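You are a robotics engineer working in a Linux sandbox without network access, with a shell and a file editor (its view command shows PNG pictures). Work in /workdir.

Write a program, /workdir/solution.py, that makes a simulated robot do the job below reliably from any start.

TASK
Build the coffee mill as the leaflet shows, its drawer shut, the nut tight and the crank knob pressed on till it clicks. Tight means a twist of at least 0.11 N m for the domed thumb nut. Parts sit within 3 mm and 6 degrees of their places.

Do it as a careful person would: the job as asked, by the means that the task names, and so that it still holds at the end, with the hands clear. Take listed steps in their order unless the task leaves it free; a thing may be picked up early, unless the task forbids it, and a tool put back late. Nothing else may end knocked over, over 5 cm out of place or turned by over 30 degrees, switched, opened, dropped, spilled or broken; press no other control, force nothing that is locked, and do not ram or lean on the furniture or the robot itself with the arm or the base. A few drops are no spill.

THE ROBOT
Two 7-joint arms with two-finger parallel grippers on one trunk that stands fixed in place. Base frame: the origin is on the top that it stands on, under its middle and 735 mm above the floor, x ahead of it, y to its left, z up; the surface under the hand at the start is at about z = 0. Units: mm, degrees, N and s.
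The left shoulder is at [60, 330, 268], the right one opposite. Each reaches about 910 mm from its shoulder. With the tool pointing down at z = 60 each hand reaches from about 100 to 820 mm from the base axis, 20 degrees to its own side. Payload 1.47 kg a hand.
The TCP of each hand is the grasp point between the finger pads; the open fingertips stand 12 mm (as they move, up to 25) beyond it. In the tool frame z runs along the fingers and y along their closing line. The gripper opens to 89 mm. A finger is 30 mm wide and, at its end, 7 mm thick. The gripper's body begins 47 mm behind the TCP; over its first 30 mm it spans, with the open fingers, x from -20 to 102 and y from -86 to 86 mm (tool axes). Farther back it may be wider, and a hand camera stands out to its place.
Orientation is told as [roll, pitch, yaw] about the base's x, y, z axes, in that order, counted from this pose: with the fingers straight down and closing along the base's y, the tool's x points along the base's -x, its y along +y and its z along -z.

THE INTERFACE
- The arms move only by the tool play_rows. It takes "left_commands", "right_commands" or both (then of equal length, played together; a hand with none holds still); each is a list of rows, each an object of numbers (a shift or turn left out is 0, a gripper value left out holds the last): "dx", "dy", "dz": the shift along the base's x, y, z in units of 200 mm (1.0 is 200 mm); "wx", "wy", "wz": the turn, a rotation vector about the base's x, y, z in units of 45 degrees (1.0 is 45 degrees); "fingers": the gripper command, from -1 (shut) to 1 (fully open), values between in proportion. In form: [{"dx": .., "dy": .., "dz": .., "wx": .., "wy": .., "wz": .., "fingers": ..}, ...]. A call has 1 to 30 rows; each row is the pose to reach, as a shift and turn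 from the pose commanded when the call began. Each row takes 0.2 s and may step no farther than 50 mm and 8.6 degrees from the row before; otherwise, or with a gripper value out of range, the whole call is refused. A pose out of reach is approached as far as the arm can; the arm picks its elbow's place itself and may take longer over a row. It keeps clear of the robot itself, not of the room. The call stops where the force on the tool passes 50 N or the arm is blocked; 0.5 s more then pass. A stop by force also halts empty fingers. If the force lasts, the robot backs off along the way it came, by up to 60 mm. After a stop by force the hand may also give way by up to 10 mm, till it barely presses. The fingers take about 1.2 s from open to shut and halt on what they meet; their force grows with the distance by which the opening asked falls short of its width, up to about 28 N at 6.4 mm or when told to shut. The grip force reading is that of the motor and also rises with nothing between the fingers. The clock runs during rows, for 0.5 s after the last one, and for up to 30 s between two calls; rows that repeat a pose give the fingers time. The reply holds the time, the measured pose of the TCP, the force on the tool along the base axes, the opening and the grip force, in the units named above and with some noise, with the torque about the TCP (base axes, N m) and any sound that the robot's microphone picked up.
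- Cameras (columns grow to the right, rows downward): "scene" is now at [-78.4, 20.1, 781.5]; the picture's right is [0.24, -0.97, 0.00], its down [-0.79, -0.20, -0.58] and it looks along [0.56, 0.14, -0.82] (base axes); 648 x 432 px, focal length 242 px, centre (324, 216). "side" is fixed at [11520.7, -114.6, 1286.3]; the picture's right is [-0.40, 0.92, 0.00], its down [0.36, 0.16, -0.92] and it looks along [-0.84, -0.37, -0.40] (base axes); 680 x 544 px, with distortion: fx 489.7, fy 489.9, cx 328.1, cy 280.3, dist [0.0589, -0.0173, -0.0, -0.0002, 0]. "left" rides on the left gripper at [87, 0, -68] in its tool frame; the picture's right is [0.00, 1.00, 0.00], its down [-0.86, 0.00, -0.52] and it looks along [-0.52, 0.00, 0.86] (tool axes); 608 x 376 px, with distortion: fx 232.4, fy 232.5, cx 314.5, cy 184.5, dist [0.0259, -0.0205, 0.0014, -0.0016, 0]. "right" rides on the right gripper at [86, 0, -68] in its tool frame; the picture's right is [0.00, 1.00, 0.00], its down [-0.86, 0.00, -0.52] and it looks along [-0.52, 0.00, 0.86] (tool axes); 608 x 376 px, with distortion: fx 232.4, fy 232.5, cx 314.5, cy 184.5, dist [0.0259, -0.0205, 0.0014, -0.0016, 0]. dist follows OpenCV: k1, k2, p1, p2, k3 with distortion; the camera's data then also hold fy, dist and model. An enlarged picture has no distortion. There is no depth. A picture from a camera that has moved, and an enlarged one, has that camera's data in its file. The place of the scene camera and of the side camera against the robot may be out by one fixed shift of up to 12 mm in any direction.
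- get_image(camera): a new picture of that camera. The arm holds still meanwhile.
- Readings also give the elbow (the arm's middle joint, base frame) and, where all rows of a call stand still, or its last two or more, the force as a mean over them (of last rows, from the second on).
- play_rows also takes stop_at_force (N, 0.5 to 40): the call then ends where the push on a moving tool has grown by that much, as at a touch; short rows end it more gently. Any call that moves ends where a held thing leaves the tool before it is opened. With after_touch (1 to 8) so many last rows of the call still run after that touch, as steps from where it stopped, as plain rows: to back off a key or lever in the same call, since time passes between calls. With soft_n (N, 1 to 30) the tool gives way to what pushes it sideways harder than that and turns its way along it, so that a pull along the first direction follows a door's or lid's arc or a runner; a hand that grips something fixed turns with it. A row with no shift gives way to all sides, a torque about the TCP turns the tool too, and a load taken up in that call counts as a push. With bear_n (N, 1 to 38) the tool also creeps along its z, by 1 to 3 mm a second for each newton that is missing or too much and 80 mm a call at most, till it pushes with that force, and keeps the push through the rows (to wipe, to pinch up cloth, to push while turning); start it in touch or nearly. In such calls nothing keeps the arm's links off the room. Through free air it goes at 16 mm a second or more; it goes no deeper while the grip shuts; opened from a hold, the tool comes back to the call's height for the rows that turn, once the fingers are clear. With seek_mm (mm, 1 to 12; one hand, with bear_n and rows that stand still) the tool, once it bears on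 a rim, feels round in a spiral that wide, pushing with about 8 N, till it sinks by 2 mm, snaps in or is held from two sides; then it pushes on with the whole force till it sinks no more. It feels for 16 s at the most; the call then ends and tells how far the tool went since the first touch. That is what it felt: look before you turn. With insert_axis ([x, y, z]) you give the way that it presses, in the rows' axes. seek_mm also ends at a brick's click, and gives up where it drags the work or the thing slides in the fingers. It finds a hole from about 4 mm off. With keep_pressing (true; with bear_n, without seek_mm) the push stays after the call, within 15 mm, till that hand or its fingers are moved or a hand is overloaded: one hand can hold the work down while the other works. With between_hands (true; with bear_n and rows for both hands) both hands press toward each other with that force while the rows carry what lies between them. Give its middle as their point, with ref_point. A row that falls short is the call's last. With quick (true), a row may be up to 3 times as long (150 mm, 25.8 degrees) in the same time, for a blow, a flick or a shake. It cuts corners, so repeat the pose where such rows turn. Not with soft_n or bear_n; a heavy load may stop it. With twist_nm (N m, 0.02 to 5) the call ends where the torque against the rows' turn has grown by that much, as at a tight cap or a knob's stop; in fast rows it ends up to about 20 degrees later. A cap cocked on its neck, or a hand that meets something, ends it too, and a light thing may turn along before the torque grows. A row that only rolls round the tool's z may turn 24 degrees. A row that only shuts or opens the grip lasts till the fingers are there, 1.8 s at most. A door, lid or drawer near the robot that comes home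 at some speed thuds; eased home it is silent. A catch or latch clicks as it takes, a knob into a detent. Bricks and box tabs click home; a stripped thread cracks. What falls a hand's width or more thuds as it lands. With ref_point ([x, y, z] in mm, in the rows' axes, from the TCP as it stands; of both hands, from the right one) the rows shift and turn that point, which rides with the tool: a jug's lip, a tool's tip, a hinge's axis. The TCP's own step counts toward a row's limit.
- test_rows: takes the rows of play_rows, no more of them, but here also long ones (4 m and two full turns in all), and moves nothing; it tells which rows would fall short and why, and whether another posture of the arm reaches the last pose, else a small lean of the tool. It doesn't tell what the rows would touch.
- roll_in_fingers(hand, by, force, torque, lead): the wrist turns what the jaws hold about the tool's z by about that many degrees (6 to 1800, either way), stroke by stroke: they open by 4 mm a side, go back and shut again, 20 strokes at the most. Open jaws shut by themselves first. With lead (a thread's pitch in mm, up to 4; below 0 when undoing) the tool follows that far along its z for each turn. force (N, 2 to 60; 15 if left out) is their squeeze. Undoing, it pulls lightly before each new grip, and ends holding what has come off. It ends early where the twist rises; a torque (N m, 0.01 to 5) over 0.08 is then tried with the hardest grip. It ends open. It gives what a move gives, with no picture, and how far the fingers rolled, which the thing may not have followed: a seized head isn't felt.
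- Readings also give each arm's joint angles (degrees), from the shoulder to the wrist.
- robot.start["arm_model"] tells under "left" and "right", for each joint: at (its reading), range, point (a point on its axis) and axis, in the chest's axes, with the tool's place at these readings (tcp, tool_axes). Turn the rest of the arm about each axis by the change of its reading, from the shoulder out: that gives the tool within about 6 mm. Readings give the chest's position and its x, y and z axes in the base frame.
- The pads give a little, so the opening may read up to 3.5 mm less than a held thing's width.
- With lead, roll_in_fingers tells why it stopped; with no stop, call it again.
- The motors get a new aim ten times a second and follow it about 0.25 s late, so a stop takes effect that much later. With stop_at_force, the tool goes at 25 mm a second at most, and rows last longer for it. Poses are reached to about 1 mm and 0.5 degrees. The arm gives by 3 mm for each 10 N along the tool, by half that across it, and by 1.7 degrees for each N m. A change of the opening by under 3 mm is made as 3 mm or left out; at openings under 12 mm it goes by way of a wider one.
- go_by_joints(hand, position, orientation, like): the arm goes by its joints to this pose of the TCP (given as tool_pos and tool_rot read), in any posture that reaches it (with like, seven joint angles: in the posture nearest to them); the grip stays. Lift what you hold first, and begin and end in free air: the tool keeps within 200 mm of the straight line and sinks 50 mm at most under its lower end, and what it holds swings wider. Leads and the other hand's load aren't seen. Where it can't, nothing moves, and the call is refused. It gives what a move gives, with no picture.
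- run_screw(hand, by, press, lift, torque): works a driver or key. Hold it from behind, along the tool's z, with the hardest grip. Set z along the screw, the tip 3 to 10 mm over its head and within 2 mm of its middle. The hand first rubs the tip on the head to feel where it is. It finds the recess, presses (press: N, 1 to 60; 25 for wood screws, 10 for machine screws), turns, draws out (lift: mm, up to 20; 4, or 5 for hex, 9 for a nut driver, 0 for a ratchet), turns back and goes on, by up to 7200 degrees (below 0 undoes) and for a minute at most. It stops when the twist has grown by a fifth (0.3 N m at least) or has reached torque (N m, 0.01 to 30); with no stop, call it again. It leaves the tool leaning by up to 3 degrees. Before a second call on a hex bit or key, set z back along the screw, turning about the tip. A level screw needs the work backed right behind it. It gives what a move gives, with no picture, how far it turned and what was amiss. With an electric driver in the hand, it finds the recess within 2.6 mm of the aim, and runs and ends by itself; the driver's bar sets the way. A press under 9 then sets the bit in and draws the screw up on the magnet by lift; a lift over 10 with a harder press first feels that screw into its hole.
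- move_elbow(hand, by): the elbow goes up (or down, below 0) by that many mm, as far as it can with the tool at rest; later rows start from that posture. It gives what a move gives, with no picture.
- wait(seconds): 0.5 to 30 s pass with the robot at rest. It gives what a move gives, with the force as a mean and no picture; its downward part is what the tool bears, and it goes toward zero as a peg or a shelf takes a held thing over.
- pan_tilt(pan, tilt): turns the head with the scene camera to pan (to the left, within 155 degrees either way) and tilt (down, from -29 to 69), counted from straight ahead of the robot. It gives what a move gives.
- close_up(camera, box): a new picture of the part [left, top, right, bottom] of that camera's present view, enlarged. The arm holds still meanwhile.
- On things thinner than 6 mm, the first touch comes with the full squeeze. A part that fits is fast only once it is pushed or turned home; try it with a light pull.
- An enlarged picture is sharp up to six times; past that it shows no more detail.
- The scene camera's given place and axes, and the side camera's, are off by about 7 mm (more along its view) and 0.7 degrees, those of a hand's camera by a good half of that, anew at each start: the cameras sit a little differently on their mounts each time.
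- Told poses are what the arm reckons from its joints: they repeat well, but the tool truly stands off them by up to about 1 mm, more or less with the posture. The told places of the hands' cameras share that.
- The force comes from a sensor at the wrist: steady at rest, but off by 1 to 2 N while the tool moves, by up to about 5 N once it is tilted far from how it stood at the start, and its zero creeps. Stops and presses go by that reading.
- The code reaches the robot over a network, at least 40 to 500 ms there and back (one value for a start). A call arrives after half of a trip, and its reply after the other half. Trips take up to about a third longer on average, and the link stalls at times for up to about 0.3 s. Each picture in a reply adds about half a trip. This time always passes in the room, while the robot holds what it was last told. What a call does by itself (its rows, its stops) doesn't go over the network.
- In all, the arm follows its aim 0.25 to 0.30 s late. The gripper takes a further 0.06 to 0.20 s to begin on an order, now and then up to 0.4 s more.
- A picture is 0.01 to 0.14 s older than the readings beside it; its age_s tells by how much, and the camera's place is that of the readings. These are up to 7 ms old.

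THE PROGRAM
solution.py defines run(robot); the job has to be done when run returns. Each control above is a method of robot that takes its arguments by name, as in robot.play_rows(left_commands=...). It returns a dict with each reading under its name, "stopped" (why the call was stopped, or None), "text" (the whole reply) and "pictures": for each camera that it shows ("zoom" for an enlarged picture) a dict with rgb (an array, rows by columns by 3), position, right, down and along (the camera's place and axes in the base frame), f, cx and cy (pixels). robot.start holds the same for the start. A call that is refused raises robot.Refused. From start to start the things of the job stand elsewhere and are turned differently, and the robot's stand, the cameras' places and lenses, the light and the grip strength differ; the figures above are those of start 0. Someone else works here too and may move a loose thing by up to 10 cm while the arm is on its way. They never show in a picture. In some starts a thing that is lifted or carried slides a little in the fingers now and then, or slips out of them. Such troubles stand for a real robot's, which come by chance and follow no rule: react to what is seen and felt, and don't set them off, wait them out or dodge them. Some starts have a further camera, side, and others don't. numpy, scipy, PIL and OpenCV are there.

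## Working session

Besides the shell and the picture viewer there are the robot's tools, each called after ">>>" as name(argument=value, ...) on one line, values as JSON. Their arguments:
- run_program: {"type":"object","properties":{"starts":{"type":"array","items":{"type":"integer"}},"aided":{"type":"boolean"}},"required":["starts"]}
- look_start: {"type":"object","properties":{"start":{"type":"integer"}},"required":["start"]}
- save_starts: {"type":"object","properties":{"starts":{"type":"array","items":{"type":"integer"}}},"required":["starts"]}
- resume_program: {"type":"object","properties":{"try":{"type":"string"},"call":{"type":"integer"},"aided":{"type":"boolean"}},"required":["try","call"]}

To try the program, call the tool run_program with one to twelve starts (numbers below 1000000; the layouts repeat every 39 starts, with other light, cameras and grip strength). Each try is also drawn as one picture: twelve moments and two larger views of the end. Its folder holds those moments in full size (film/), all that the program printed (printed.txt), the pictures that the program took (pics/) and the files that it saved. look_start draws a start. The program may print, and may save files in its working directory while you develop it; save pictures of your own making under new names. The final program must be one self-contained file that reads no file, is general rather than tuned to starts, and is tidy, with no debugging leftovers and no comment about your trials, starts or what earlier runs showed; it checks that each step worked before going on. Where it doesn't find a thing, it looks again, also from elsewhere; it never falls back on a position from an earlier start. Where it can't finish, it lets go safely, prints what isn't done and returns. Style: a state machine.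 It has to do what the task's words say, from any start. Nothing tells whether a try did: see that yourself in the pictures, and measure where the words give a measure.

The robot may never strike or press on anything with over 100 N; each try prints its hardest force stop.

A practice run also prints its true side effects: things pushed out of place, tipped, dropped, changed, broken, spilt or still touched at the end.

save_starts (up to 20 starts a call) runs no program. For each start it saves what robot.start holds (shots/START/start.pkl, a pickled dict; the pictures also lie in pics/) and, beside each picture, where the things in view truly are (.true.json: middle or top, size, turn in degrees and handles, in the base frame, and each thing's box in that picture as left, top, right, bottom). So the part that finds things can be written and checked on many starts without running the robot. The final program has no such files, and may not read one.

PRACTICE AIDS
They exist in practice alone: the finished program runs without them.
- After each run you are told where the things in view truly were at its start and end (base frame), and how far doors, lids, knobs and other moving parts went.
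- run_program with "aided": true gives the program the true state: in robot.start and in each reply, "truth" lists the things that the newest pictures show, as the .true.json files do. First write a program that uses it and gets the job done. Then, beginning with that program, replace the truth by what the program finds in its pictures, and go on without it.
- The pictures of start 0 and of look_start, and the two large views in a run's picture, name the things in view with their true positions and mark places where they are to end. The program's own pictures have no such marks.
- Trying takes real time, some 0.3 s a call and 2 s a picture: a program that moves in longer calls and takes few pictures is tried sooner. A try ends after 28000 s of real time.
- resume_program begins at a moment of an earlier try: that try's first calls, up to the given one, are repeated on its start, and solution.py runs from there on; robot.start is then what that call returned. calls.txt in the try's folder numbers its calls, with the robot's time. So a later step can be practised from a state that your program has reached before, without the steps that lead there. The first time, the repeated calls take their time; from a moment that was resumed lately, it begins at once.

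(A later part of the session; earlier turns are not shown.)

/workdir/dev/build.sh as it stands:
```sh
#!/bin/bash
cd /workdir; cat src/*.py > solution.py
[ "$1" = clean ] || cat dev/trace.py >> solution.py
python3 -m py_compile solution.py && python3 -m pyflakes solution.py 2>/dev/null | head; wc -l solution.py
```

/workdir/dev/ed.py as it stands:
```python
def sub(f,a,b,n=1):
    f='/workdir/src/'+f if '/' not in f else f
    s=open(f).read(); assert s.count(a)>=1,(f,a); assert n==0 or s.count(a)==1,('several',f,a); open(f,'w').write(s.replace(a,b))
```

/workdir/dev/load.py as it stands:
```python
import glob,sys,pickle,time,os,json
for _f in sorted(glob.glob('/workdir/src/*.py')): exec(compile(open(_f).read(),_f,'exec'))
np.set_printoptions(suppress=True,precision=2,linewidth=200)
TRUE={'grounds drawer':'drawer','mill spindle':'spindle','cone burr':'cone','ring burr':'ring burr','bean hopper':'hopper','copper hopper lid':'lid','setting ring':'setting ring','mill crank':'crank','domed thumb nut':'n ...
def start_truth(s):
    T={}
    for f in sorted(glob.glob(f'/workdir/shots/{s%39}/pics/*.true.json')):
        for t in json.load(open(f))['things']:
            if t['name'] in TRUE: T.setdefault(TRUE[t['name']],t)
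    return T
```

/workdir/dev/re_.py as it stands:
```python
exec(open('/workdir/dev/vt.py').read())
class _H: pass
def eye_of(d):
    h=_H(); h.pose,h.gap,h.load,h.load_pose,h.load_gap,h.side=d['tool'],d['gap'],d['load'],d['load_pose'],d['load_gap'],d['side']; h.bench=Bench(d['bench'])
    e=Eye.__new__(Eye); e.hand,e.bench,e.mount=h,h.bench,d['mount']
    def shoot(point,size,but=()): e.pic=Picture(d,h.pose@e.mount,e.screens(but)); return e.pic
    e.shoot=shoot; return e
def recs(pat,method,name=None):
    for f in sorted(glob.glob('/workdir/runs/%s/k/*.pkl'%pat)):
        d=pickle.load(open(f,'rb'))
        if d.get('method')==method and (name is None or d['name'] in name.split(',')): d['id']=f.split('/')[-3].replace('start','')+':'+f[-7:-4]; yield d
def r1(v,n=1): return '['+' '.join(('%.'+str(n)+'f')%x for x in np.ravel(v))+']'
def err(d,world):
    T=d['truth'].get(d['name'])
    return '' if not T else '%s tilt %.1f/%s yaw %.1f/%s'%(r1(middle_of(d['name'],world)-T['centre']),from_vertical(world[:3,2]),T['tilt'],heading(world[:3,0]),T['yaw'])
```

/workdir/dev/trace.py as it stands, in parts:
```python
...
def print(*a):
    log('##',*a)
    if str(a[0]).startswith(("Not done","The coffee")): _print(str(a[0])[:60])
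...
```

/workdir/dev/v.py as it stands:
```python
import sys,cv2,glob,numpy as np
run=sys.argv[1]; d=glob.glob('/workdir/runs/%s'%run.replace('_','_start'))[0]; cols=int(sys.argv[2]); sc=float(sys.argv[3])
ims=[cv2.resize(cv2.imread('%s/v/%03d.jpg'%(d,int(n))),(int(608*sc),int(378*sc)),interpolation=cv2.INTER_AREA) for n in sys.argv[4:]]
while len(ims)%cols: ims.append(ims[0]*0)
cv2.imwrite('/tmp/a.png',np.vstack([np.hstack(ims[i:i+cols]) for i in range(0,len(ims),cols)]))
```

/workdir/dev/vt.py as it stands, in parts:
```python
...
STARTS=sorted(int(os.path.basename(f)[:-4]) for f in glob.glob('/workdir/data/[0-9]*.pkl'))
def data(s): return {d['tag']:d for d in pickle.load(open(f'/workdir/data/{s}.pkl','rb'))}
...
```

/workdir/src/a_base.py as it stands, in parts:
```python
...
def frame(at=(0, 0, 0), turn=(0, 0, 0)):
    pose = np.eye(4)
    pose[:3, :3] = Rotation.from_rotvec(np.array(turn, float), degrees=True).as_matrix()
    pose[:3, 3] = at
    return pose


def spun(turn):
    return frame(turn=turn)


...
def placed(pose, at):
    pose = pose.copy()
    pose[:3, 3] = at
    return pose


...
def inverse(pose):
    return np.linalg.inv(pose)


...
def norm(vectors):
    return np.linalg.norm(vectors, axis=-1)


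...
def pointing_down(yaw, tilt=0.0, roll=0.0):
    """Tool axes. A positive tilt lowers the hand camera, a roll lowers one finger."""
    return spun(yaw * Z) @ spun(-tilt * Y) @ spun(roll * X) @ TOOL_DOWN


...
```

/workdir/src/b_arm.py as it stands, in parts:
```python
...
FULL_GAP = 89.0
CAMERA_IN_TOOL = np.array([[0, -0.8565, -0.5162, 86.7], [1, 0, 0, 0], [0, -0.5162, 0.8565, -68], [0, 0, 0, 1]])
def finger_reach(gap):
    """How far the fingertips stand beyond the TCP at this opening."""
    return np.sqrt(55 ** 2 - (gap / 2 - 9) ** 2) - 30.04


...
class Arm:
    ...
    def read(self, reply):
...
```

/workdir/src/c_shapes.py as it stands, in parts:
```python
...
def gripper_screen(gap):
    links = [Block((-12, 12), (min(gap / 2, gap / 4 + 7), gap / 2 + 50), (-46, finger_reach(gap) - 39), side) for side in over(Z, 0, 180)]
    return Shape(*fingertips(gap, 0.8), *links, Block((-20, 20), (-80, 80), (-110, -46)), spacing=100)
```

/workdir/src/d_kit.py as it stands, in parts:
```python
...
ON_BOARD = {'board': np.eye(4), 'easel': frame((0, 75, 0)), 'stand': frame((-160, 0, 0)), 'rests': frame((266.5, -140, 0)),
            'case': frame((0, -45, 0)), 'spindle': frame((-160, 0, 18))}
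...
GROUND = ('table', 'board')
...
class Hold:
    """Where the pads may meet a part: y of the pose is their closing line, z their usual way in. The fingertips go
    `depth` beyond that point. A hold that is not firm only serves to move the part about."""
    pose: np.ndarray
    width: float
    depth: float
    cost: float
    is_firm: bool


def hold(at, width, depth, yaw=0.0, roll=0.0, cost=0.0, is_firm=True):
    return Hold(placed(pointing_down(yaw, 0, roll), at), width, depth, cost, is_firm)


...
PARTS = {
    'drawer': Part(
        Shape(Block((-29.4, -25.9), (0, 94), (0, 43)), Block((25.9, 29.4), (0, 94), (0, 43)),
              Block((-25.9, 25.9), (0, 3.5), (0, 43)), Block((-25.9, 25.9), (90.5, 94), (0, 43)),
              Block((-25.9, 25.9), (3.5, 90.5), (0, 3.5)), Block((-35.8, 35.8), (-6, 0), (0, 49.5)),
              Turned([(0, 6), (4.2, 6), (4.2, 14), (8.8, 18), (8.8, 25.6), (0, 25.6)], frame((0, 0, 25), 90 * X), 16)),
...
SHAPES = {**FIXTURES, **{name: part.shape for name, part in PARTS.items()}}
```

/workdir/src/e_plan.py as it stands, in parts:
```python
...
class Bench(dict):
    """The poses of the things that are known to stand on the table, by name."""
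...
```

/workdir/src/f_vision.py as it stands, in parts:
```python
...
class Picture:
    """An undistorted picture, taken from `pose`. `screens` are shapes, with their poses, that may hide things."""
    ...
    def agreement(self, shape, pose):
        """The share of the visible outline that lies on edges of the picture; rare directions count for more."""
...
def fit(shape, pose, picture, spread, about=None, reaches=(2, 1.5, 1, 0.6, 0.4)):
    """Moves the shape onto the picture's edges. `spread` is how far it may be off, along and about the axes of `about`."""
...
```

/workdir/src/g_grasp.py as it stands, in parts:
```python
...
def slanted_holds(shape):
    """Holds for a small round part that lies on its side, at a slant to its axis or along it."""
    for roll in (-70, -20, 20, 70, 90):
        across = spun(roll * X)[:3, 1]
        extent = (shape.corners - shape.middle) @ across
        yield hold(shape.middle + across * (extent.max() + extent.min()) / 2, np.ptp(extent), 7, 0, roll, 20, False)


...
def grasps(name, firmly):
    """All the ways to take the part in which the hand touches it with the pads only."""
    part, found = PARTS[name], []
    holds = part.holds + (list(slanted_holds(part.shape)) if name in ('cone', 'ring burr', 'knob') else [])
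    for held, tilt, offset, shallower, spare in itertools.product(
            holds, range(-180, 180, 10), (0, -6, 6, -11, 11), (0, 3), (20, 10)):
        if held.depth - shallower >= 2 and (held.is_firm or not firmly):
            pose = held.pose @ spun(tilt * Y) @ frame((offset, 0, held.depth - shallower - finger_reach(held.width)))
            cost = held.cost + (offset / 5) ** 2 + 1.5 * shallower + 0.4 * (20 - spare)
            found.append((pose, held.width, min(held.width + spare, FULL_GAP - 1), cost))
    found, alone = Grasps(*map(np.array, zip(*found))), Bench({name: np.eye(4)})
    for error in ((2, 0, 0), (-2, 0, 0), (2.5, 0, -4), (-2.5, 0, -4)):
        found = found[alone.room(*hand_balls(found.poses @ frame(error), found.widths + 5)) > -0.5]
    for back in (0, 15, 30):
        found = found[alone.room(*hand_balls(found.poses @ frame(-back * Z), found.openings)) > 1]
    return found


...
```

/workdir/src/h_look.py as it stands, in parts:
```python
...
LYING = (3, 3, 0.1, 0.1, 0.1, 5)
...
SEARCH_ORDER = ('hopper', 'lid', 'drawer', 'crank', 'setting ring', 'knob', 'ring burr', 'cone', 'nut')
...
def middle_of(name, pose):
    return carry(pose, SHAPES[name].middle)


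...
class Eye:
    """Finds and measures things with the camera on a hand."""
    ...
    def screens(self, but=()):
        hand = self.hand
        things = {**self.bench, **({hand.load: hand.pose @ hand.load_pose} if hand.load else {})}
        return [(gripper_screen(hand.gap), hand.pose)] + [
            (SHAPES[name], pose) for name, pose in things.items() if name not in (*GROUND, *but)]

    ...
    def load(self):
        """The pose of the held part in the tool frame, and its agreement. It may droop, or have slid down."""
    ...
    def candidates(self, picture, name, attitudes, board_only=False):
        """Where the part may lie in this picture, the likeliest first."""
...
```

```bash
cd /workdir && cat > /tmp/e.py <<'EOF'
exec(open('/workdir/dev/ed.py').read())
sub('d_kit.py','''    `depth` beyond that point. A hold that is not firm only serves to move the part about."""
    pose: np.ndarray
    width: float
    depth: float
    cost: float
    is_firm: bool


def hold(at, width, depth, yaw=0.0, roll=0.0, cost=0.0, is_firm=True):
    return Hold(placed(pointing_down(yaw, 0, roll), at), width, depth, cost, is_firm)
''','''    `depth` beyond that point. The hand may tilt about the closing line within `tilts`, and meet the point at one of the
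    `offsets` from the pads' middle. A hold that is not firm only serves to move the part about."""
    at: tuple
    width: float
    depth: float
    yaw: float = 0.0
    roll: float = 0.0
    cost: float = 0.0
    tilts: tuple = (0, 180)
    offsets: tuple = (0, -6, 6, -11, 11)
    is_firm: bool = True

    @property
    def pose(self):
        return placed(pointing_down(self.yaw, 0, self.roll), self.at)
''')
s=open('/workdir/src/d_kit.py').read().replace('hold((','Hold(('); open('/workdir/src/d_kit.py','w').write(s)
sub('d_kit.py',"[Hold((0, 0, 18), 21.5, 3.5), Hold((0, 0, 11), 23, 4, cost=3)], over",
"""[Hold((0, 0, 17), 22, 4, tilts=(0, 20)), Hold((0, 0, 11), 25.5, 7, cost=8, tilts=(30, 50), offsets=(-11, 11)),
         Hold((0, 0, 8), 26, 5, cost=8, tilts=(70, 180))], over""")
sub('g_grasp.py',"yield hold(shape.middle + across * (extent.max() + extent.min()) / 2, np.ptp(extent), 7, 0, roll, 20, False)","yield Hold(shape.middle + across * (extent.max() + extent.min()) / 2, np.ptp(extent), 7, roll=roll, cost=20, is_firm=False)")
sub('g_grasp.py','''    for held, tilt, offset, shallower, spare in itertools.product(
            holds, range(-180, 180, 10), (0, -6, 6, -11, 11), (0, 3), (20, 10)):
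        if held.depth - shallower >= 2 and (held.is_firm or not firmly):
            pose = held.pose @ spun(tilt * Y) @ frame((offset, 0, held.depth - shallower - finger_reach(held.width)))
            cost = held.cost + (offset / 5) ** 2 + 1.5 * shallower + 0.4 * (20 - spare)
            found.append((pose, held.width, min(held.width + spare, FULL_GAP - 1), cost))
''','''    for held in holds:
        for tilt, offset, shallower, spare in itertools.product(range(-180, 180, 10), held.offsets, (0, 3), (20, 10)):
            if held.depth - shallower >= 2 and held.tilts[0] <= abs(tilt) <= held.tilts[1] and (held.is_firm or not firmly):
                pose = held.pose @ spun(tilt * Y) @ frame((offset, 0, held.depth - shallower - finger_reach(held.width)))
                cost = held.cost + (offset / 5) ** 2 + 1.5 * shallower + 0.4 * (20 - spare)
                found.append((pose, held.width, min(held.width + spare, FULL_GAP - 1), cost))
''')
EOF
python3 /tmp/e.py; dev/build.sh
grep -B12 -A3 'closed to 0.0' runs/034_start2/log.txt | cut -c1-150; grep -B9 -A2 'setting ring slipped' runs/034_start5/log.txt | cut -c1-150;  grep -B3 '## PICK\|## ALIGN' runs/034_start3/log.txt | cut -c1-150; grep -B5 'spindle is not seen' runs/034_start2/log.txt | cut -c1-150
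```

```text
1954 solution.py
  survey drawer [408 -336] spindle [386 -160] cone [218 -194] ring burr [288 -240] hopper [696 -175] lid [871 -179] setting ring [597 -401] crank [903
CHOOSE None call 21 t34 real 101 cpu 35
PLAN None call 21 t34 real 101 cpu 35
  plan setting ring aside tilt -0>-0 lift 0.0 w 34 54 [] at [597 -401 36] to [406 -240 36]
PICK setting ring call 21 t34 real 108 cpu 39
    22 r play1 t66 [722.5 -279.9 334.6] [0 20 -180] F [0.0 0.3 0.0] g 53.5 
    23 r go_b t69 [596.4 -401.1 101.1] [0 0 172] F [-0.1 -0.1 -0.5] g 53.5 
  P6 loose setting ring 0.87 [592.9 -401.1 9.0] y0.4 t0.0  | err [0.9 -1.1 0.1] true y-11.0 t0 0.7s
    26 r play1 t72 [592.9 -400.5 101.1] [0 0 173] F [-0.2 -0.2 -0.1] g 53.5 
    27 r play13f t76 [593.0 -400.7 35.0] [0 0 173] F [0.0 0.3 -0.1] g 53.5 
    28 r play5 t78 [592.9 -401.1 35.1] [0 0 173] F [0.7 0.5 -0.4] g 53.5 
    29 r play1 t80 [592.9 -401.0 35.1] [0 0 173] F [0.3 0.3 -0.3] g 0.0 
## PICK: the fingers closed to 0.0 mm on the setting ring
RECOVER setting ring call 29 t80 real 149 cpu 40
    30 r play1 t81 [592.9 -401.1 35.1] [0 0 173] F [0.2 0.5 -0.2] g 10.1 
    31 r play3 t82 [592.5 -401.3 100.3] [0 0 173] F [0.1 0.1 0.0] g 10.1 
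PICK setting ring call 247 t597 real 891 cpu 192
    248 r play1 t605 [546.0 -235.2 285.4] [-0 -40 90] F [0.2 -2.0 -0.3] g 54.0 
    249 r go_b t608 [644.3 -333.4 100.3] [-0 0 180] F [-0.7 -0.9 -0.4] g 54.0 
  P51 loose setting ring 0.89 [642.5 -333.9 9.0] y-1.4 t0.0  | err [-0.5 0.1 0.1] true y9.0 t0 0.6s
    252 r play1 t612 [643.1 -334.4 100.5] [-0 0 179] F [-0.7 -0.8 -0.4] g 54.0 
    253 r play14f t615 [642.7 -333.9 35.7] [-0 0 179] F [-0.3 -0.9 -0.3] g 54.0 
    254 r play5 t617 [642.5 -333.9 35.6] [-0 0 179] F [-0.4 -1.0 -0.3] g 54.0 
    255 r play1 t619 [642.5 -333.9 35.6] [-0 0 178] F [-0.5 -0.9 -0.2] g 33.1 
    256 r play5f t621 [642.5 -334.0 54.5] [-0 0 178] F [-0.7 -1.0 -0.5] g 0.0 stopped in row 5 (right hand): the held thing left the tool; the command
## PICK: the setting ring slipped out of the fingers
RECOVER setting ring call 256 t621 real 912 cpu 193
    257 r play1 t622 [642.6 -334.1 54.1] [-0 0 178] F [-0.5 -1.0 -0.5] g 53.6 
--
    278 r go_b t659 [643.0 -334.1 100.1] [0 -0 -180] F [-0.6 -0.7 -0.4] g 53.6 
  P60 loose setting ring 0.86 [642.6 -333.7 9.0] y1.5 t0.0  | err [-0.4 0.3 0.1] true y11.0 t0 0.6s
    281 r play1 t663 [642.9 -334.0 100.2] [0 -0 -179] F [-0.5 -0.6 -0.4] g 53.6 
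    282 r play13f t666 [642.5 -333.7 35.0] [0 -0 -179] F [-0.6 -0.9 -0.2] g 53.6 
    283 r play5 t668 [642.1 -333.5 35.3] [0 -0 -179] F [-0.5 -0.4 -0.4] g 53.6 
    284 r play1 t670 [642.1 -333.4 35.3] [0 -0 -179] F [-0.6 -0.6 -0.2] g 33.5 
    285 r play5f t672 [642.6 -333.5 55.5] [0 0 -179] F [-0.7 -0.7 -1.0] g 33.5 
ALIGN setting ring call 285 t672 real 975 cpu 204
    286 r go_b t674 [587.8 -254.8 167.4] [0 2 -157] F [0.4 2.4 4.8] g 0.0 stopped (right hand): the held thing left the tool; the commanded pose is no
## ALIGN: the setting ring slipped out of the fingers
RECOVER setting ring call 286 t674 real 977 cpu 204
    287 r play1 t676 [584.5 -261.1 158.3] [0 1 -158] F [-0.4 -0.7 -0.3] g 53.6 
    23 r go_b t66 [592.5 -278.8 140.4] [-0 10 -120] F [-0.6 0.1 -0.2] g 53.5 
    24 r play2 t67 [592.6 -278.8 101.0] [-0 10 -120] F [0.0 0.0 0.4] g 53.5 
  P6 loose setting ring 0.37 [586.5 -281.1 -17.1] y-3.6 t22.9  | err [54.0 98.4 -26.4] true y11.0 t0 0.6s
## PICK: the setting ring is not where it was seen
--
    27 r play1 t75 [592.4 -278.8 100.8] [-0 10 -120] F [0.0 0.2 0.2] g 41.6 
    28 r go_b t77 [562.4 -337.8 101.1] [-0 0 -139] F [-0.4 -0.2 -0.3] g 41.6 
  P7 loose crank 0.85 [561.4 -337.4 11.7] y-140.0 t8.2  | err [-0.4 -0.3 -1.3] true y-140.0 t10 0.7s
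## PICK: the crank lies otherwise than it seemed
--
    31 r play1 t82 [562.4 -337.4 100.9] [-0 0 -139] F [-0.2 0.2 -0.1] g 41.6 
    32 r play2 t83 [564.9 -325.7 103.4] [4 -7 -140] F [-0.1 0.4 0.4] g 41.6 
  P8 loose crank 0.24 [559.0 -349.1 11.7] y-149.9 t8.2  | err [2.7 -67.7 6.7] true y-161.0 t0 0.7s
## PICK: the crank is not where it was seen
--
    161 r play5f t348 [272.7 -127.7 63.7] [0 40 -53] F [0.3 0.1 -0.8] g 21.6 
ALIGN cone call 161 t348 real 547 cpu 139
    162 r go_b t351 [336.6 -153.0 96.2] [-0 40 -100] F [0.0 0.0 -0.1] g 0.0 stopped (right hand): the held thing left the tool; the commanded pose is 
## ALIGN: the cone slipped out of the fingers
--
    465 r play1 t1048 [360.5 -440.3 418.5] [0 0 160] F [0.5 0.4 -0.2] g 47.2 
    466 r go_b t1050 [397.0 -374.0 102.9] [-0 -8 120] F [0.6 0.1 0.2] g 47.2 
  P104 loose knob 0.20 [367.9 -358.4 17.5] y-35.9 t77.4  | err [-217.3 -99.4 0.3] true y-114.0 t77 0.6s
## PICK: the knob is not where it was seen
    304 r play5f t608 [891.8 -348.4 54.7] [0 60 154] F [-0.5 1.0 -1.3] g 12.9 
ALIGN crank call 304 t608 real 898 cpu 166
    305 r go_b t612 [536.9 -210.7 311.0] [-0 60 166] F [-0.6 1.0 -1.0] g 12.9 
  P58 load crank 0.84 [582.1 -221.4 285.4] y166.4 t1.0 moved [-1.0 -0.1 -1.2] [-0.1 1.0 0.0] | err [0.4 -0.3 -0.7] true y167.0 t0 1.9s
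  P59 spindle spindle 0.00 [547.2 -197.9 87.0] y30.0 t0.0  | err [1.2 5.0 -0.5] true y-15.0 t1 0.6s
## ALIGN: the spindle is not seen in the case
```

```bash
cd /workdir && grep -A14 'closed to 0.0' runs/034_start2/log.txt | grep candidates | cut -c1-200; ls -d runs/* | sed 's/_start.*//' | uniq -c | tr '\n' ' '; grep -l 'survey\|STATIONS' dev/*.py; python3 dev/v.py 034_2 2 0.8 058 059
```

```text
      1 runs/003       1 runs/004       1 runs/005       1 runs/006       1 runs/007       1 runs/008       1 runs/009       1 runs/010       1 runs/011       1 runs/012       1 runs/013       1 runs/014       1 runs/015       1 runs/016       1 runs/017       1 runs/018       1 runs/019       1 runs/020       1 runs/021       1 runs/022       1 runs/023       1 runs/024       4 runs/025       4 runs/026      12 runs/027       8 runs/028       2 runs/029       4 runs/030       4 runs/031       4 runs/032       4 runs/033       4 runs/034       1 runs/035       1 runs/036 dev/collect.py
dev/t1.py
dev/t14.py
dev/t2.py
dev/t4.py
dev/t6.py
dev/t7.py
dev/trace.py
```

View /tmp/a.png

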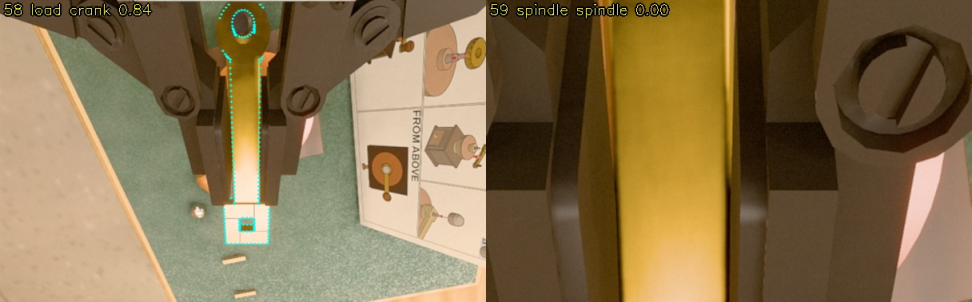

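```bash
cd /workdir && cat dev/t14.py | cut -c1-220; cat dev/vt.py | cut -c1-200; ls runs/027_start*/ | head -20; grep -A30 'closed to 0.0' runs/034_start2/log.txt | grep 'P[0-9]' | head -3 | cut -c1-200
```

```text
exec(open('/workdir/dev/refine.py').read())
CAM=pickle.load(open('/workdir/data/cams.pkl','rb')); ims=[]
for s in (1,2,27,6,8,36):
    D=data(s); T=start_truth(s); board=frame(T['board']['centre'][:2]+[9],T['board']['yaw']*Z); d=D['survey2']; p=Picture(d['P'],d['pose']@CAM[s])
    G=carry(board,grid(np.arange(160,360,.5),np.arange(-200,-70,.5),[8])); im=sample(p.rgb,p.project(G).reshape(400,260,2)).astype(np.uint8)
    im[::40]=im[::40]//2; im[:,::40]=im[:,::40]//2; ims.append(label(im,str(s)))
sheet(ims,cols=6,scale=1.15); print(T['board'],T['easel'])
exec(open('/workdir/dev/load.py').read())
sys.path.insert(0,'/workdir/dev'); from show import sheet,label
STARTS=sorted(int(os.path.basename(f)[:-4]) for f in glob.glob('/workdir/data/[0-9]*.pkl'))
def data(s): return {d['tag']:d for d in pickle.load(open(f'/workdir/data/{s}.pkl','rb'))}
def draw(p,items,text='',rot=True,col=(0,255,255)):
    im=(255*(p.rgb/255.)**0.7).astype(np.uint8)
    for sh,pose in items:
        for u in p.project(p.outline(sh,pose)[0]): cv2.circle(im,tuple(np.round(u*16).astype(int).tolist()),14,col,-1,cv2.LINE_AA,4)
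    return label(im[::-1,::-1] if rot else im,text)
def true_pose(name,t):
    return frame(t['centre'],t['yaw']*Z)@frame(-SHAPES[name].middle)
def six(P): return np.r_[P[:3,3],turn_between(np.eye(4),P)]
def pic(d,mount=np.eye(4),screens=()): return Picture(d['P'],d['pose']@CAMERA_IN_TOOL@mount,[(gripper_screen(d['gap']),d['pose']),*screens])
runs/027_start10/:
calls.txt
film
film.png
log.txt
pics
printed.txt
solution.py

runs/027_start12/:
calls.txt
film
film.png
log.txt
pics
printed.txt
solution.py

runs/027_start21/:
calls.txt
  P7 loose drawer 0.75 [370.0 -335.0 9.2] y-91.8 t0.1  | err [1.1 -0.1 0.1] true y-92.0 t0 0.7s
  P8 load drawer 0.68 [622.7 -268.8 141.2] y-0.1 t0.3 moved [-0.0 0.5 -0.6] [-0.0 0.0 -0.1] | err [1.6 -0.5 0.9] true y0.0 t0 2.0s
  P9 case case 0.95 [546.1 -203.0 9.0] y0.2 t0.0  | err [1.1 -0.3 0.0] true y0.0 t0 0.7s
```

```bash
cd /workdir && cat > dev/surv.py <<'EOF'
exec(open('/workdir/dev/re_.py').read())
CAM=pickle.load(open('/workdir/data/cams.pkl','rb'))
def setup(s):
    D=data(s); T=start_truth(s); board=frame(T['board']['centre'][:2]+[9],T['board']['yaw']*Z); b=Bench(table=np.eye(4))
    for k,v in ON_BOARD.items(): b[k]=board@v
    e=Eye.__new__(Eye); e.bench=b
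    pics=[Picture(D[k]['P'],D[k]['pose']@CAM[s],[(gripper_screen(D[k]['gap']),D[k]['pose']@CAM[s]@inverse(CAMERA_IN_TOOL))]+[(SHAPES[n],p) for n,p in b.items() if n not in GROUND]) for k in sorted(D) if k.startswith('survey')]
    return e,b,pics,T
if __name__=='__main__':
  for s in map(int,sys.argv[1:]):
    try: e,b,pics,T=setup(s)
    except KeyError as ex: print(s,'no',ex); continue
    o=[]
    for name in SEARCH_ORDER:
        found=[(m,p,pic) for pic in pics for m,p in e.candidates(pic,name,PARTS[name].attitudes[:1],True)]
        m,p,pic=max(found,key=lambda x:x[0],default=(0,None,None))
        if m>0.5:
            b[name]=p if PARTS[name].is_mirror else fit(SHAPES[name],p,pic,LYING,reaches=(2,1.5,1)); a=pic.agreement(SHAPES[name],b[name])
            for q in pics: q.screens.append((SHAPES[name],b[name]))
            er=norm((middle_of(name,b[name])-T[name]['centre'])[:2]) if name in T else -1
            o.append('%s %.2f/%.2f%s'%(name[:4],m,a,' BAD%d'%er if er>8 or er<0 else ''))
        else: o.append('%s %.2f MISS'%(name[:4],m))
    print(s,*o,sep=' | ',flush=True)
EOF
python3 -c "
exec(open('/workdir/dev/vt.py').read()); print(STARTS, [(k, data(1)[k]['P']['rgb'].shape) for k in data(1)])"; S=$(ls data/[0-9]*.pkl | xargs -n1 basename | sed 's/.pkl//' | sort -n); (timeout 550 python3 dev/surv.py $(echo $S | cut -d' ' -f1-10) > /tmp/s1.txt 2>&1 & timeout 550 python3 dev/surv.py $(echo $S | cut -d' ' -f11-) > /tmp/s2.txt 2>&1; wait); cat /tmp/s1.txt /tmp/s2.txt
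```

```text
[1, 2, 3, 6, 8, 10, 12, 19, 21, 23, 24, 25, 27, 30, 36, 37] [('scene', (432, 648, 3)), ('cal0', (378, 608, 3)), ('leaflet', (378, 608, 3)), ('cal1', (378, 608, 3)), ('cal2', (378, 608, 3)), ('cal3', (378, 608, 3)), ('survey0', (378, 608, 3)), ('zoom spindle', (378, 608, 3)), ('zoom cone', (378, 608, 3)), ('zoom ring burr', (378, 608, 3)), ('survey1', (378, 608, 3)), ('zoom drawer', (378, 608, 3)), ('survey2', (378, 608, 3)), ('zoom hopper', (378, 608, 3)), ('zoom lid', (378, 608, 3)), ('zoom setting ring', (378, 608, 3)), ('zoom crank', (378, 608, 3)), ('zoom nut', (378, 608, 3)), ('zoom knob', (378, 608, 3))]
1 | hopp 0.96/0.94 | lid 0.95/0.99 | draw 0.81/0.74 | cran 0.85/0.96 | sett 0.94/1.00 | knob 0.75/0.82 | ring 0.71/0.87 | cone 0.75/0.92 | nut 0.68/0.52
2 | hopp 0.99/0.97 | lid 0.87/0.97 | draw 0.89/0.79 | cran 0.68/0.87 | sett 0.71/1.00 | knob 0.85/0.98 | ring 0.73/0.84 | cone 0.83/0.95 | nut 0.76/0.27 BAD528
3 no 3
6 | hopp 0.99/0.98 | lid 0.93/0.98 | draw 0.84/0.70 | cran 0.87/0.97 | sett 0.95/1.00 | knob 0.63/0.87 | ring 0.84/0.88 | cone 0.72/0.94 | nut 0.80/0.63
8 | hopp 0.97/0.93 | lid 0.92/1.00 | draw 0.87/0.75 | cran 0.86/0.96 | sett 0.99/1.00 | knob 0.83/0.83 | ring 0.72/0.89 | cone 0.76/0.96 | nut 0.77/0.71
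10 no 10
12 no 12
19 | hopp 0.93/0.96 | lid 0.93/0.98 | draw 0.77/0.80 | cran 0.74/0.95 | sett 0.95/0.96 | knob 0.83/0.92 | ring 0.61/0.80 | cone 0.77/0.95 | nut 0.83/0.60
21 no 21
23 no 23
24 no 24
25 no 25
27 | hopp 0.98/0.97 | lid 0.81/0.98 | draw 0.83/0.79 | cran 0.49 MISS | sett 0.98/1.00 | knob 0.77/0.96 | ring 0.80/0.90 | cone 0.74/0.98 | nut 0.77/0.17 BAD130
30 | hopp 1.00/0.99 | lid 0.91/0.96 | draw 0.91/0.75 | cran 0.86/0.89 | sett 0.99/1.00 | knob 0.80/0.89 | ring 0.73/0.84 | cone 0.85/0.99 | nut 0.81/0.64
36 | hopp 0.99/0.99 | lid 0.88/0.96 | draw 0.91/0.79 | cran 0.77/0.93 | sett 0.99/1.00 | knob 0.81/0.97 | ring 0.67/0.82 | cone 0.78/0.96 | nut 0.53/0.42
37 no 37
```

```bash
cd /workdir; ls; wc -l src/*.py; cat dev/build.sh; cat src/a_base.py src/b_arm.py
```

```text
__pycache__
data
dev
pics
runs
shots
solution.py
src
start0
tools_truth.py
  109 src/a_base.py
  168 src/b_arm.py
  137 src/c_shapes.py
  144 src/d_kit.py
  153 src/e_plan.py
  245 src/f_vision.py
  182 src/g_grasp.py
  176 src/h_look.py
  542 src/i_job.py
 1856 total
#!/bin/bash
cd /workdir; cat src/*.py > solution.py
[ "$1" = clean ] || cat dev/trace.py >> solution.py
python3 -m py_compile solution.py && python3 -m pyflakes solution.py 2>/dev/null | head; wc -l solution.py
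"""Builds the coffee mill of the leaflet with one arm, its hand camera and the head camera."""
import itertools
from contextlib import suppress
from dataclasses import dataclass
from enum import Enum, auto
from functools import cache, cached_property

import cv2
import numpy as np
from scipy import ndimage, sparse
from scipy.spatial.transform import Rotation

# ---------------------------------------------------------------- poses (4 x 4, mm and degrees)

X, Y, Z = np.eye(3)
TOOL_DOWN = np.diag([-1.0, 1.0, -1.0, 1.0])


class Trouble(Exception):
    """A step did not work; the state machine looks again and decides what to do."""


class Slipped(Trouble):
    """The held part has left the fingers."""


class Refused(Trouble):
    """The robot would not make a move."""


class CaseMoved(Trouble):
    """The case is not where it was."""


def frame(at=(0, 0, 0), turn=(0, 0, 0)):
    pose = np.eye(4)
    pose[:3, :3] = Rotation.from_rotvec(np.array(turn, float), degrees=True).as_matrix()
    pose[:3, 3] = at
    return pose


def spun(turn):
    return frame(turn=turn)


def over(axis, *angles):
    return [spun(angle * axis) for angle in angles]


def turned_about(pose, point, turn):
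    return frame(point, turn) @ frame(-np.array(point)) @ pose


def placed(pose, at):
    pose = pose.copy()
    pose[:3, 3] = at
    return pose


def shifted(pose, by):
    return placed(pose, pose[:3, 3] + by)


def inverse(pose):
    return np.linalg.inv(pose)


def carry(pose, points):
    return np.asarray(points, float) @ np.swapaxes(pose[..., :3, :3], -1, -2) + (
        pose[:3, 3] if pose.ndim == 2 else pose[:, None, :3, 3])


def turn_between(start, end):
    return Rotation.from_matrix(end[..., :3, :3] @ np.swapaxes(start[..., :3, :3], -1, -2)).as_rotvec(degrees=True)


def blend(start, end, share):
    turned = spun(share * turn_between(start, end)) @ start
    return placed(turned, start[:3, 3] + share * (end[:3, 3] - start[:3, 3]))


def norm(vectors):
    return np.linalg.norm(vectors, axis=-1)


def unit(vectors):
    return vectors / (norm(vectors)[..., None] + 1e-12)


def heading(vector):
    return np.degrees(np.arctan2(vector[..., 1], vector[..., 0]))


def wrapped(angle, period=360):
    return (angle + period / 2) % period - period / 2


def from_vertical(direction):
    return np.degrees(np.arccos(np.clip(unit(direction)[..., 2], -1, 1)))


def pointing_down(yaw, tilt=0.0, roll=0.0):
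    """Tool axes. A positive tilt lowers the hand camera, a roll lowers one finger."""
    return spun(yaw * Z) @ spun(-tilt * Y) @ spun(roll * X) @ TOOL_DOWN


def line(start, end, step=45.0, turn_step=8.0):
    count = int(max(norm(end[:3, 3] - start[:3, 3]) / step, norm(turn_between(start, end)) / turn_step)) + 1
    return [blend(start, end, (i + 1) / count) for i in range(count)]


# ---------------------------------------------------------------- the arm

FULL_GAP = 89.0
CAMERA_IN_TOOL = np.array([[0, -0.8565, -0.5162, 86.7], [1, 0, 0, 0], [0, -0.5162, 0.8565, -68], [0, 0, 0, 1]])


def finger_reach(gap):
    """How far the fingertips stand beyond the TCP at this opening."""
    return np.sqrt(55 ** 2 - (gap / 2 - 9) ** 2) - 30.04


class Chain:
    """Kinematics of one arm, for many postures at once."""

    def __init__(self, model, chest):
        self.zero = np.array(model['at'])
        self.limits = np.array(model['range']).T
        self.points = np.array(model['point']) + chest
        self.axes = unit(np.array(model['axis']))
        self.tool = frame(np.array(model['tcp']) + chest, Rotation.from_matrix(
            np.array(model['tool_axes']).T).as_rotvec(degrees=True))
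        self.shoulder = self.points[0]

    def forward(self, joints):
        """Tool poses, and a point on and the direction of each joint's axis."""
        moved = np.tile(np.eye(4), (len(joints), 1, 1))
        points, axes = [], []
        for point, axis, angle in zip(self.points, self.axes, np.radians(joints - self.zero).T):
            points.append(moved[:, :3, :3] @ point + moved[:, :3, 3])
            axes.append(moved[:, :3, :3] @ axis)
            cross = np.cross(np.eye(3), axis)
            link = np.tile(np.eye(4), (len(joints), 1, 1))
            link[:, :3, :3] += np.sin(angle)[:, None, None] * cross + (1 - np.cos(angle))[:, None, None] * (cross @ cross)
            link[:, :3, 3] = point - link[:, :3, :3] @ point
            moved = moved @ link
        return moved @ self.tool, np.stack(points, 1), np.stack(axes, 1)

    def solve(self, targets, joints, rounds=30):
        """Joint angles near the given ones, with the elbow's swing kept, and whether they reach the targets."""
        joints = np.array(joints, float)
        for _ in range(rounds):
            tools, points, axes = self.forward(joints)
            miss = np.hstack([targets[:, :3, 3] - tools[:, :3, 3], 3.5 * turn_between(tools, targets)])
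            if np.abs(miss).max() < 0.05:
                break
            rates = np.concatenate([np.cross(axes, tools[:, None, :3, 3] - points), 200 * axes], 2)
            rates[:, 2] = 0
            pull = np.linalg.solve(np.swapaxes(rates, 1, 2) @ rates + 30 * np.eye(6), miss[..., None])
            change = np.degrees(rates @ pull)[..., 0]
            joints += change * np.minimum(1, 25 / (np.abs(change).max(1, keepdims=True) + 1e-9))
            joints[:, :6] = np.clip(joints[:, :6], *self.limits[:, :6])
        return joints, np.abs(miss).max(1) < 0.5

    def upright(self, targets):
        """The postures with the elbow up and the wrist unflipped."""
        joints = np.tile([0.0, 10, 0, 100, 0, 70, 0], (len(targets), 1))
        wrist = targets[:, :3, 3] - 247 * targets[:, :3, 2] - self.shoulder
        joints[:, 0] = heading(wrist) * self.axes[0, 2]
        tools, _, axes = self.forward(joints)
        joints[:, 6] = (turn_between(tools, targets) * axes[:, 6]).sum(1)
        joints, reached = self.solve(targets, joints)
        joints[:, 6] = wrapped(joints[:, 6])
        return joints, reached

    def slack(self, joints):
        """Degrees left to the nearest joint limit or to a stretched elbow or wrist."""
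        to_limit = np.minimum(joints - self.limits[0], self.limits[1] - joints).min(1)
        return np.minimum(to_limit, np.minimum(joints[:, 3] - 22, joints[:, 5] - 10))


class Arm:
    """One arm, moved by absolute poses. `goal` follows the pose that was last commanded. `load` names the part that it
    holds, at `load_pose` in the tool frame and with the opening `load_gap`."""

    def __init__(self, robot, side):
        self.robot, self.side = robot, side
        self.load = self.load_pose = self.load_gap = None
        self.chain = Chain(robot.start['arm_model'][side], np.array(robot.start['chest position']))
        self.read(robot.start)
        self.goal = self.pose

    def read(self, reply):
        angles = Rotation.from_euler('xyz', reply[self.side + '_tool_rot'], degrees=True)
        self.pose = frame(reply[self.side + '_tool_pos'], angles.as_rotvec(degrees=True)) @ TOOL_DOWN
        self.joints = np.array(reply[self.side + '_joint angles'])
        self.force = np.array(reply[self.side + '_force'])
        self.moment = np.array(reply[self.side + '_moment'])
        self.gap = reply[self.side + '_finger_gap']
        self.text = reply['text']

    def call(self, control, **arguments):
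        try:
            reply = getattr(self.robot, control)(**arguments)
        except self.robot.Refused as refusal:
            raise Refused(f'{control} was refused: {refusal}')
        self.read(reply)
        stopped = reply['stopped'] or ''
        if self.load and ('left the tool' in stopped or self.gap < 0.5 * self.load_gap):
            self.goal = self.pose
            raise Slipped(f'the {self.load} slipped out of the fingers')
        return stopped

    def give_up_goal(self, reason):
        self.goal = self.pose
        raise Trouble(reason)

    def play(self, poses, gap=None, **options):
        """Runs through the poses; tells whether a touch or a twist ended that early."""
        for first in range(0, len(poses), 30):
            batch, rows = poses[first:first + 30], []
            for pose in batch:
                values = np.r_[(pose[:3, 3] - self.goal[:3, 3]) / 200, turn_between(self.goal, pose) / 45]
                rows.append(dict(zip(('dx', 'dy', 'dz', 'wx', 'wy', 'wz'), values.tolist())))
                if gap is not None:
                    rows[-1]['fingers'] = float(np.clip(2 * gap / FULL_GAP - 1, -1, 1))
            stopped = self.call('play_rows', **{self.side + '_commands': rows}, **options)
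            if 'as much as was asked' in stopped:
                way = [pose for ends in zip([self.goal] + batch, batch) for pose in line(*ends, 0.2, 0.2)]
                self.goal = min(way, key=self.distance_to)
                return True
            if 'left the tool' in stopped:
                self.goal = self.pose
                return self.move(poses[-1], gap=gap, **options)
            if stopped:
                self.give_up_goal(stopped)
            self.goal = batch[-1]
            if 'out of reach' in self.text and self.distance_to(self.goal) > 3:
                self.give_up_goal('a pose was out of reach')
        return False

    def distance_to(self, pose):
        return norm(pose[:3, 3] - self.pose[:3, 3]) + norm(turn_between(self.pose, pose))

    def move(self, *targets, step=45.0, **options):
        return self.play([pose for ends in zip((self.goal,) + targets, targets) for pose in line(*ends, step)], **options)

    def feel(self, target, force, step=4.0):
        """Goes toward the target; tells whether something was touched on the way."""
        return self.move(target, step=step, stop_at_force=force)

    def settle(self, target, swing=1.6):
        """Arrives with a fading shake, which frees the joints from their friction."""
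        way = target[:3, 3] - self.chain.shoulder
        across = unit(np.cross(Z, way))
        shake = swing * (across + np.cross(across, Z) + 0.6 * Z)
        poses = [shifted(target, share * shake) for share in (1, -0.8, 0.55, -0.3, 0)]
        self.play(line(self.goal, poses[0]) + poses[1:])

    def grip(self, gap):
        self.play([self.goal], gap)

    def rest(self):
        self.call('wait', seconds=0.5)

    def roll(self, by, **options):
        """Turns what lies between the fingers, stroke by stroke."""
        self.call('roll_in_fingers', hand=self.side, by=by, **options)
        self.goal = self.pose

    def swing(self, target, joints):
        angles = Rotation.from_matrix((spun(0.01 * (X + Y)) @ target @ TOOL_DOWN)[:3, :3]).as_euler('xyz', degrees=True)
        stopped = self.call('go_by_joints', hand=self.side, position=target[:3, 3].tolist(),
                            orientation=angles.tolist(), like=joints.tolist())
        if stopped or self.distance_to(target) > 5:
            self.give_up_goal(stopped or 'a pose was out of reach')
        self.goal = target
```

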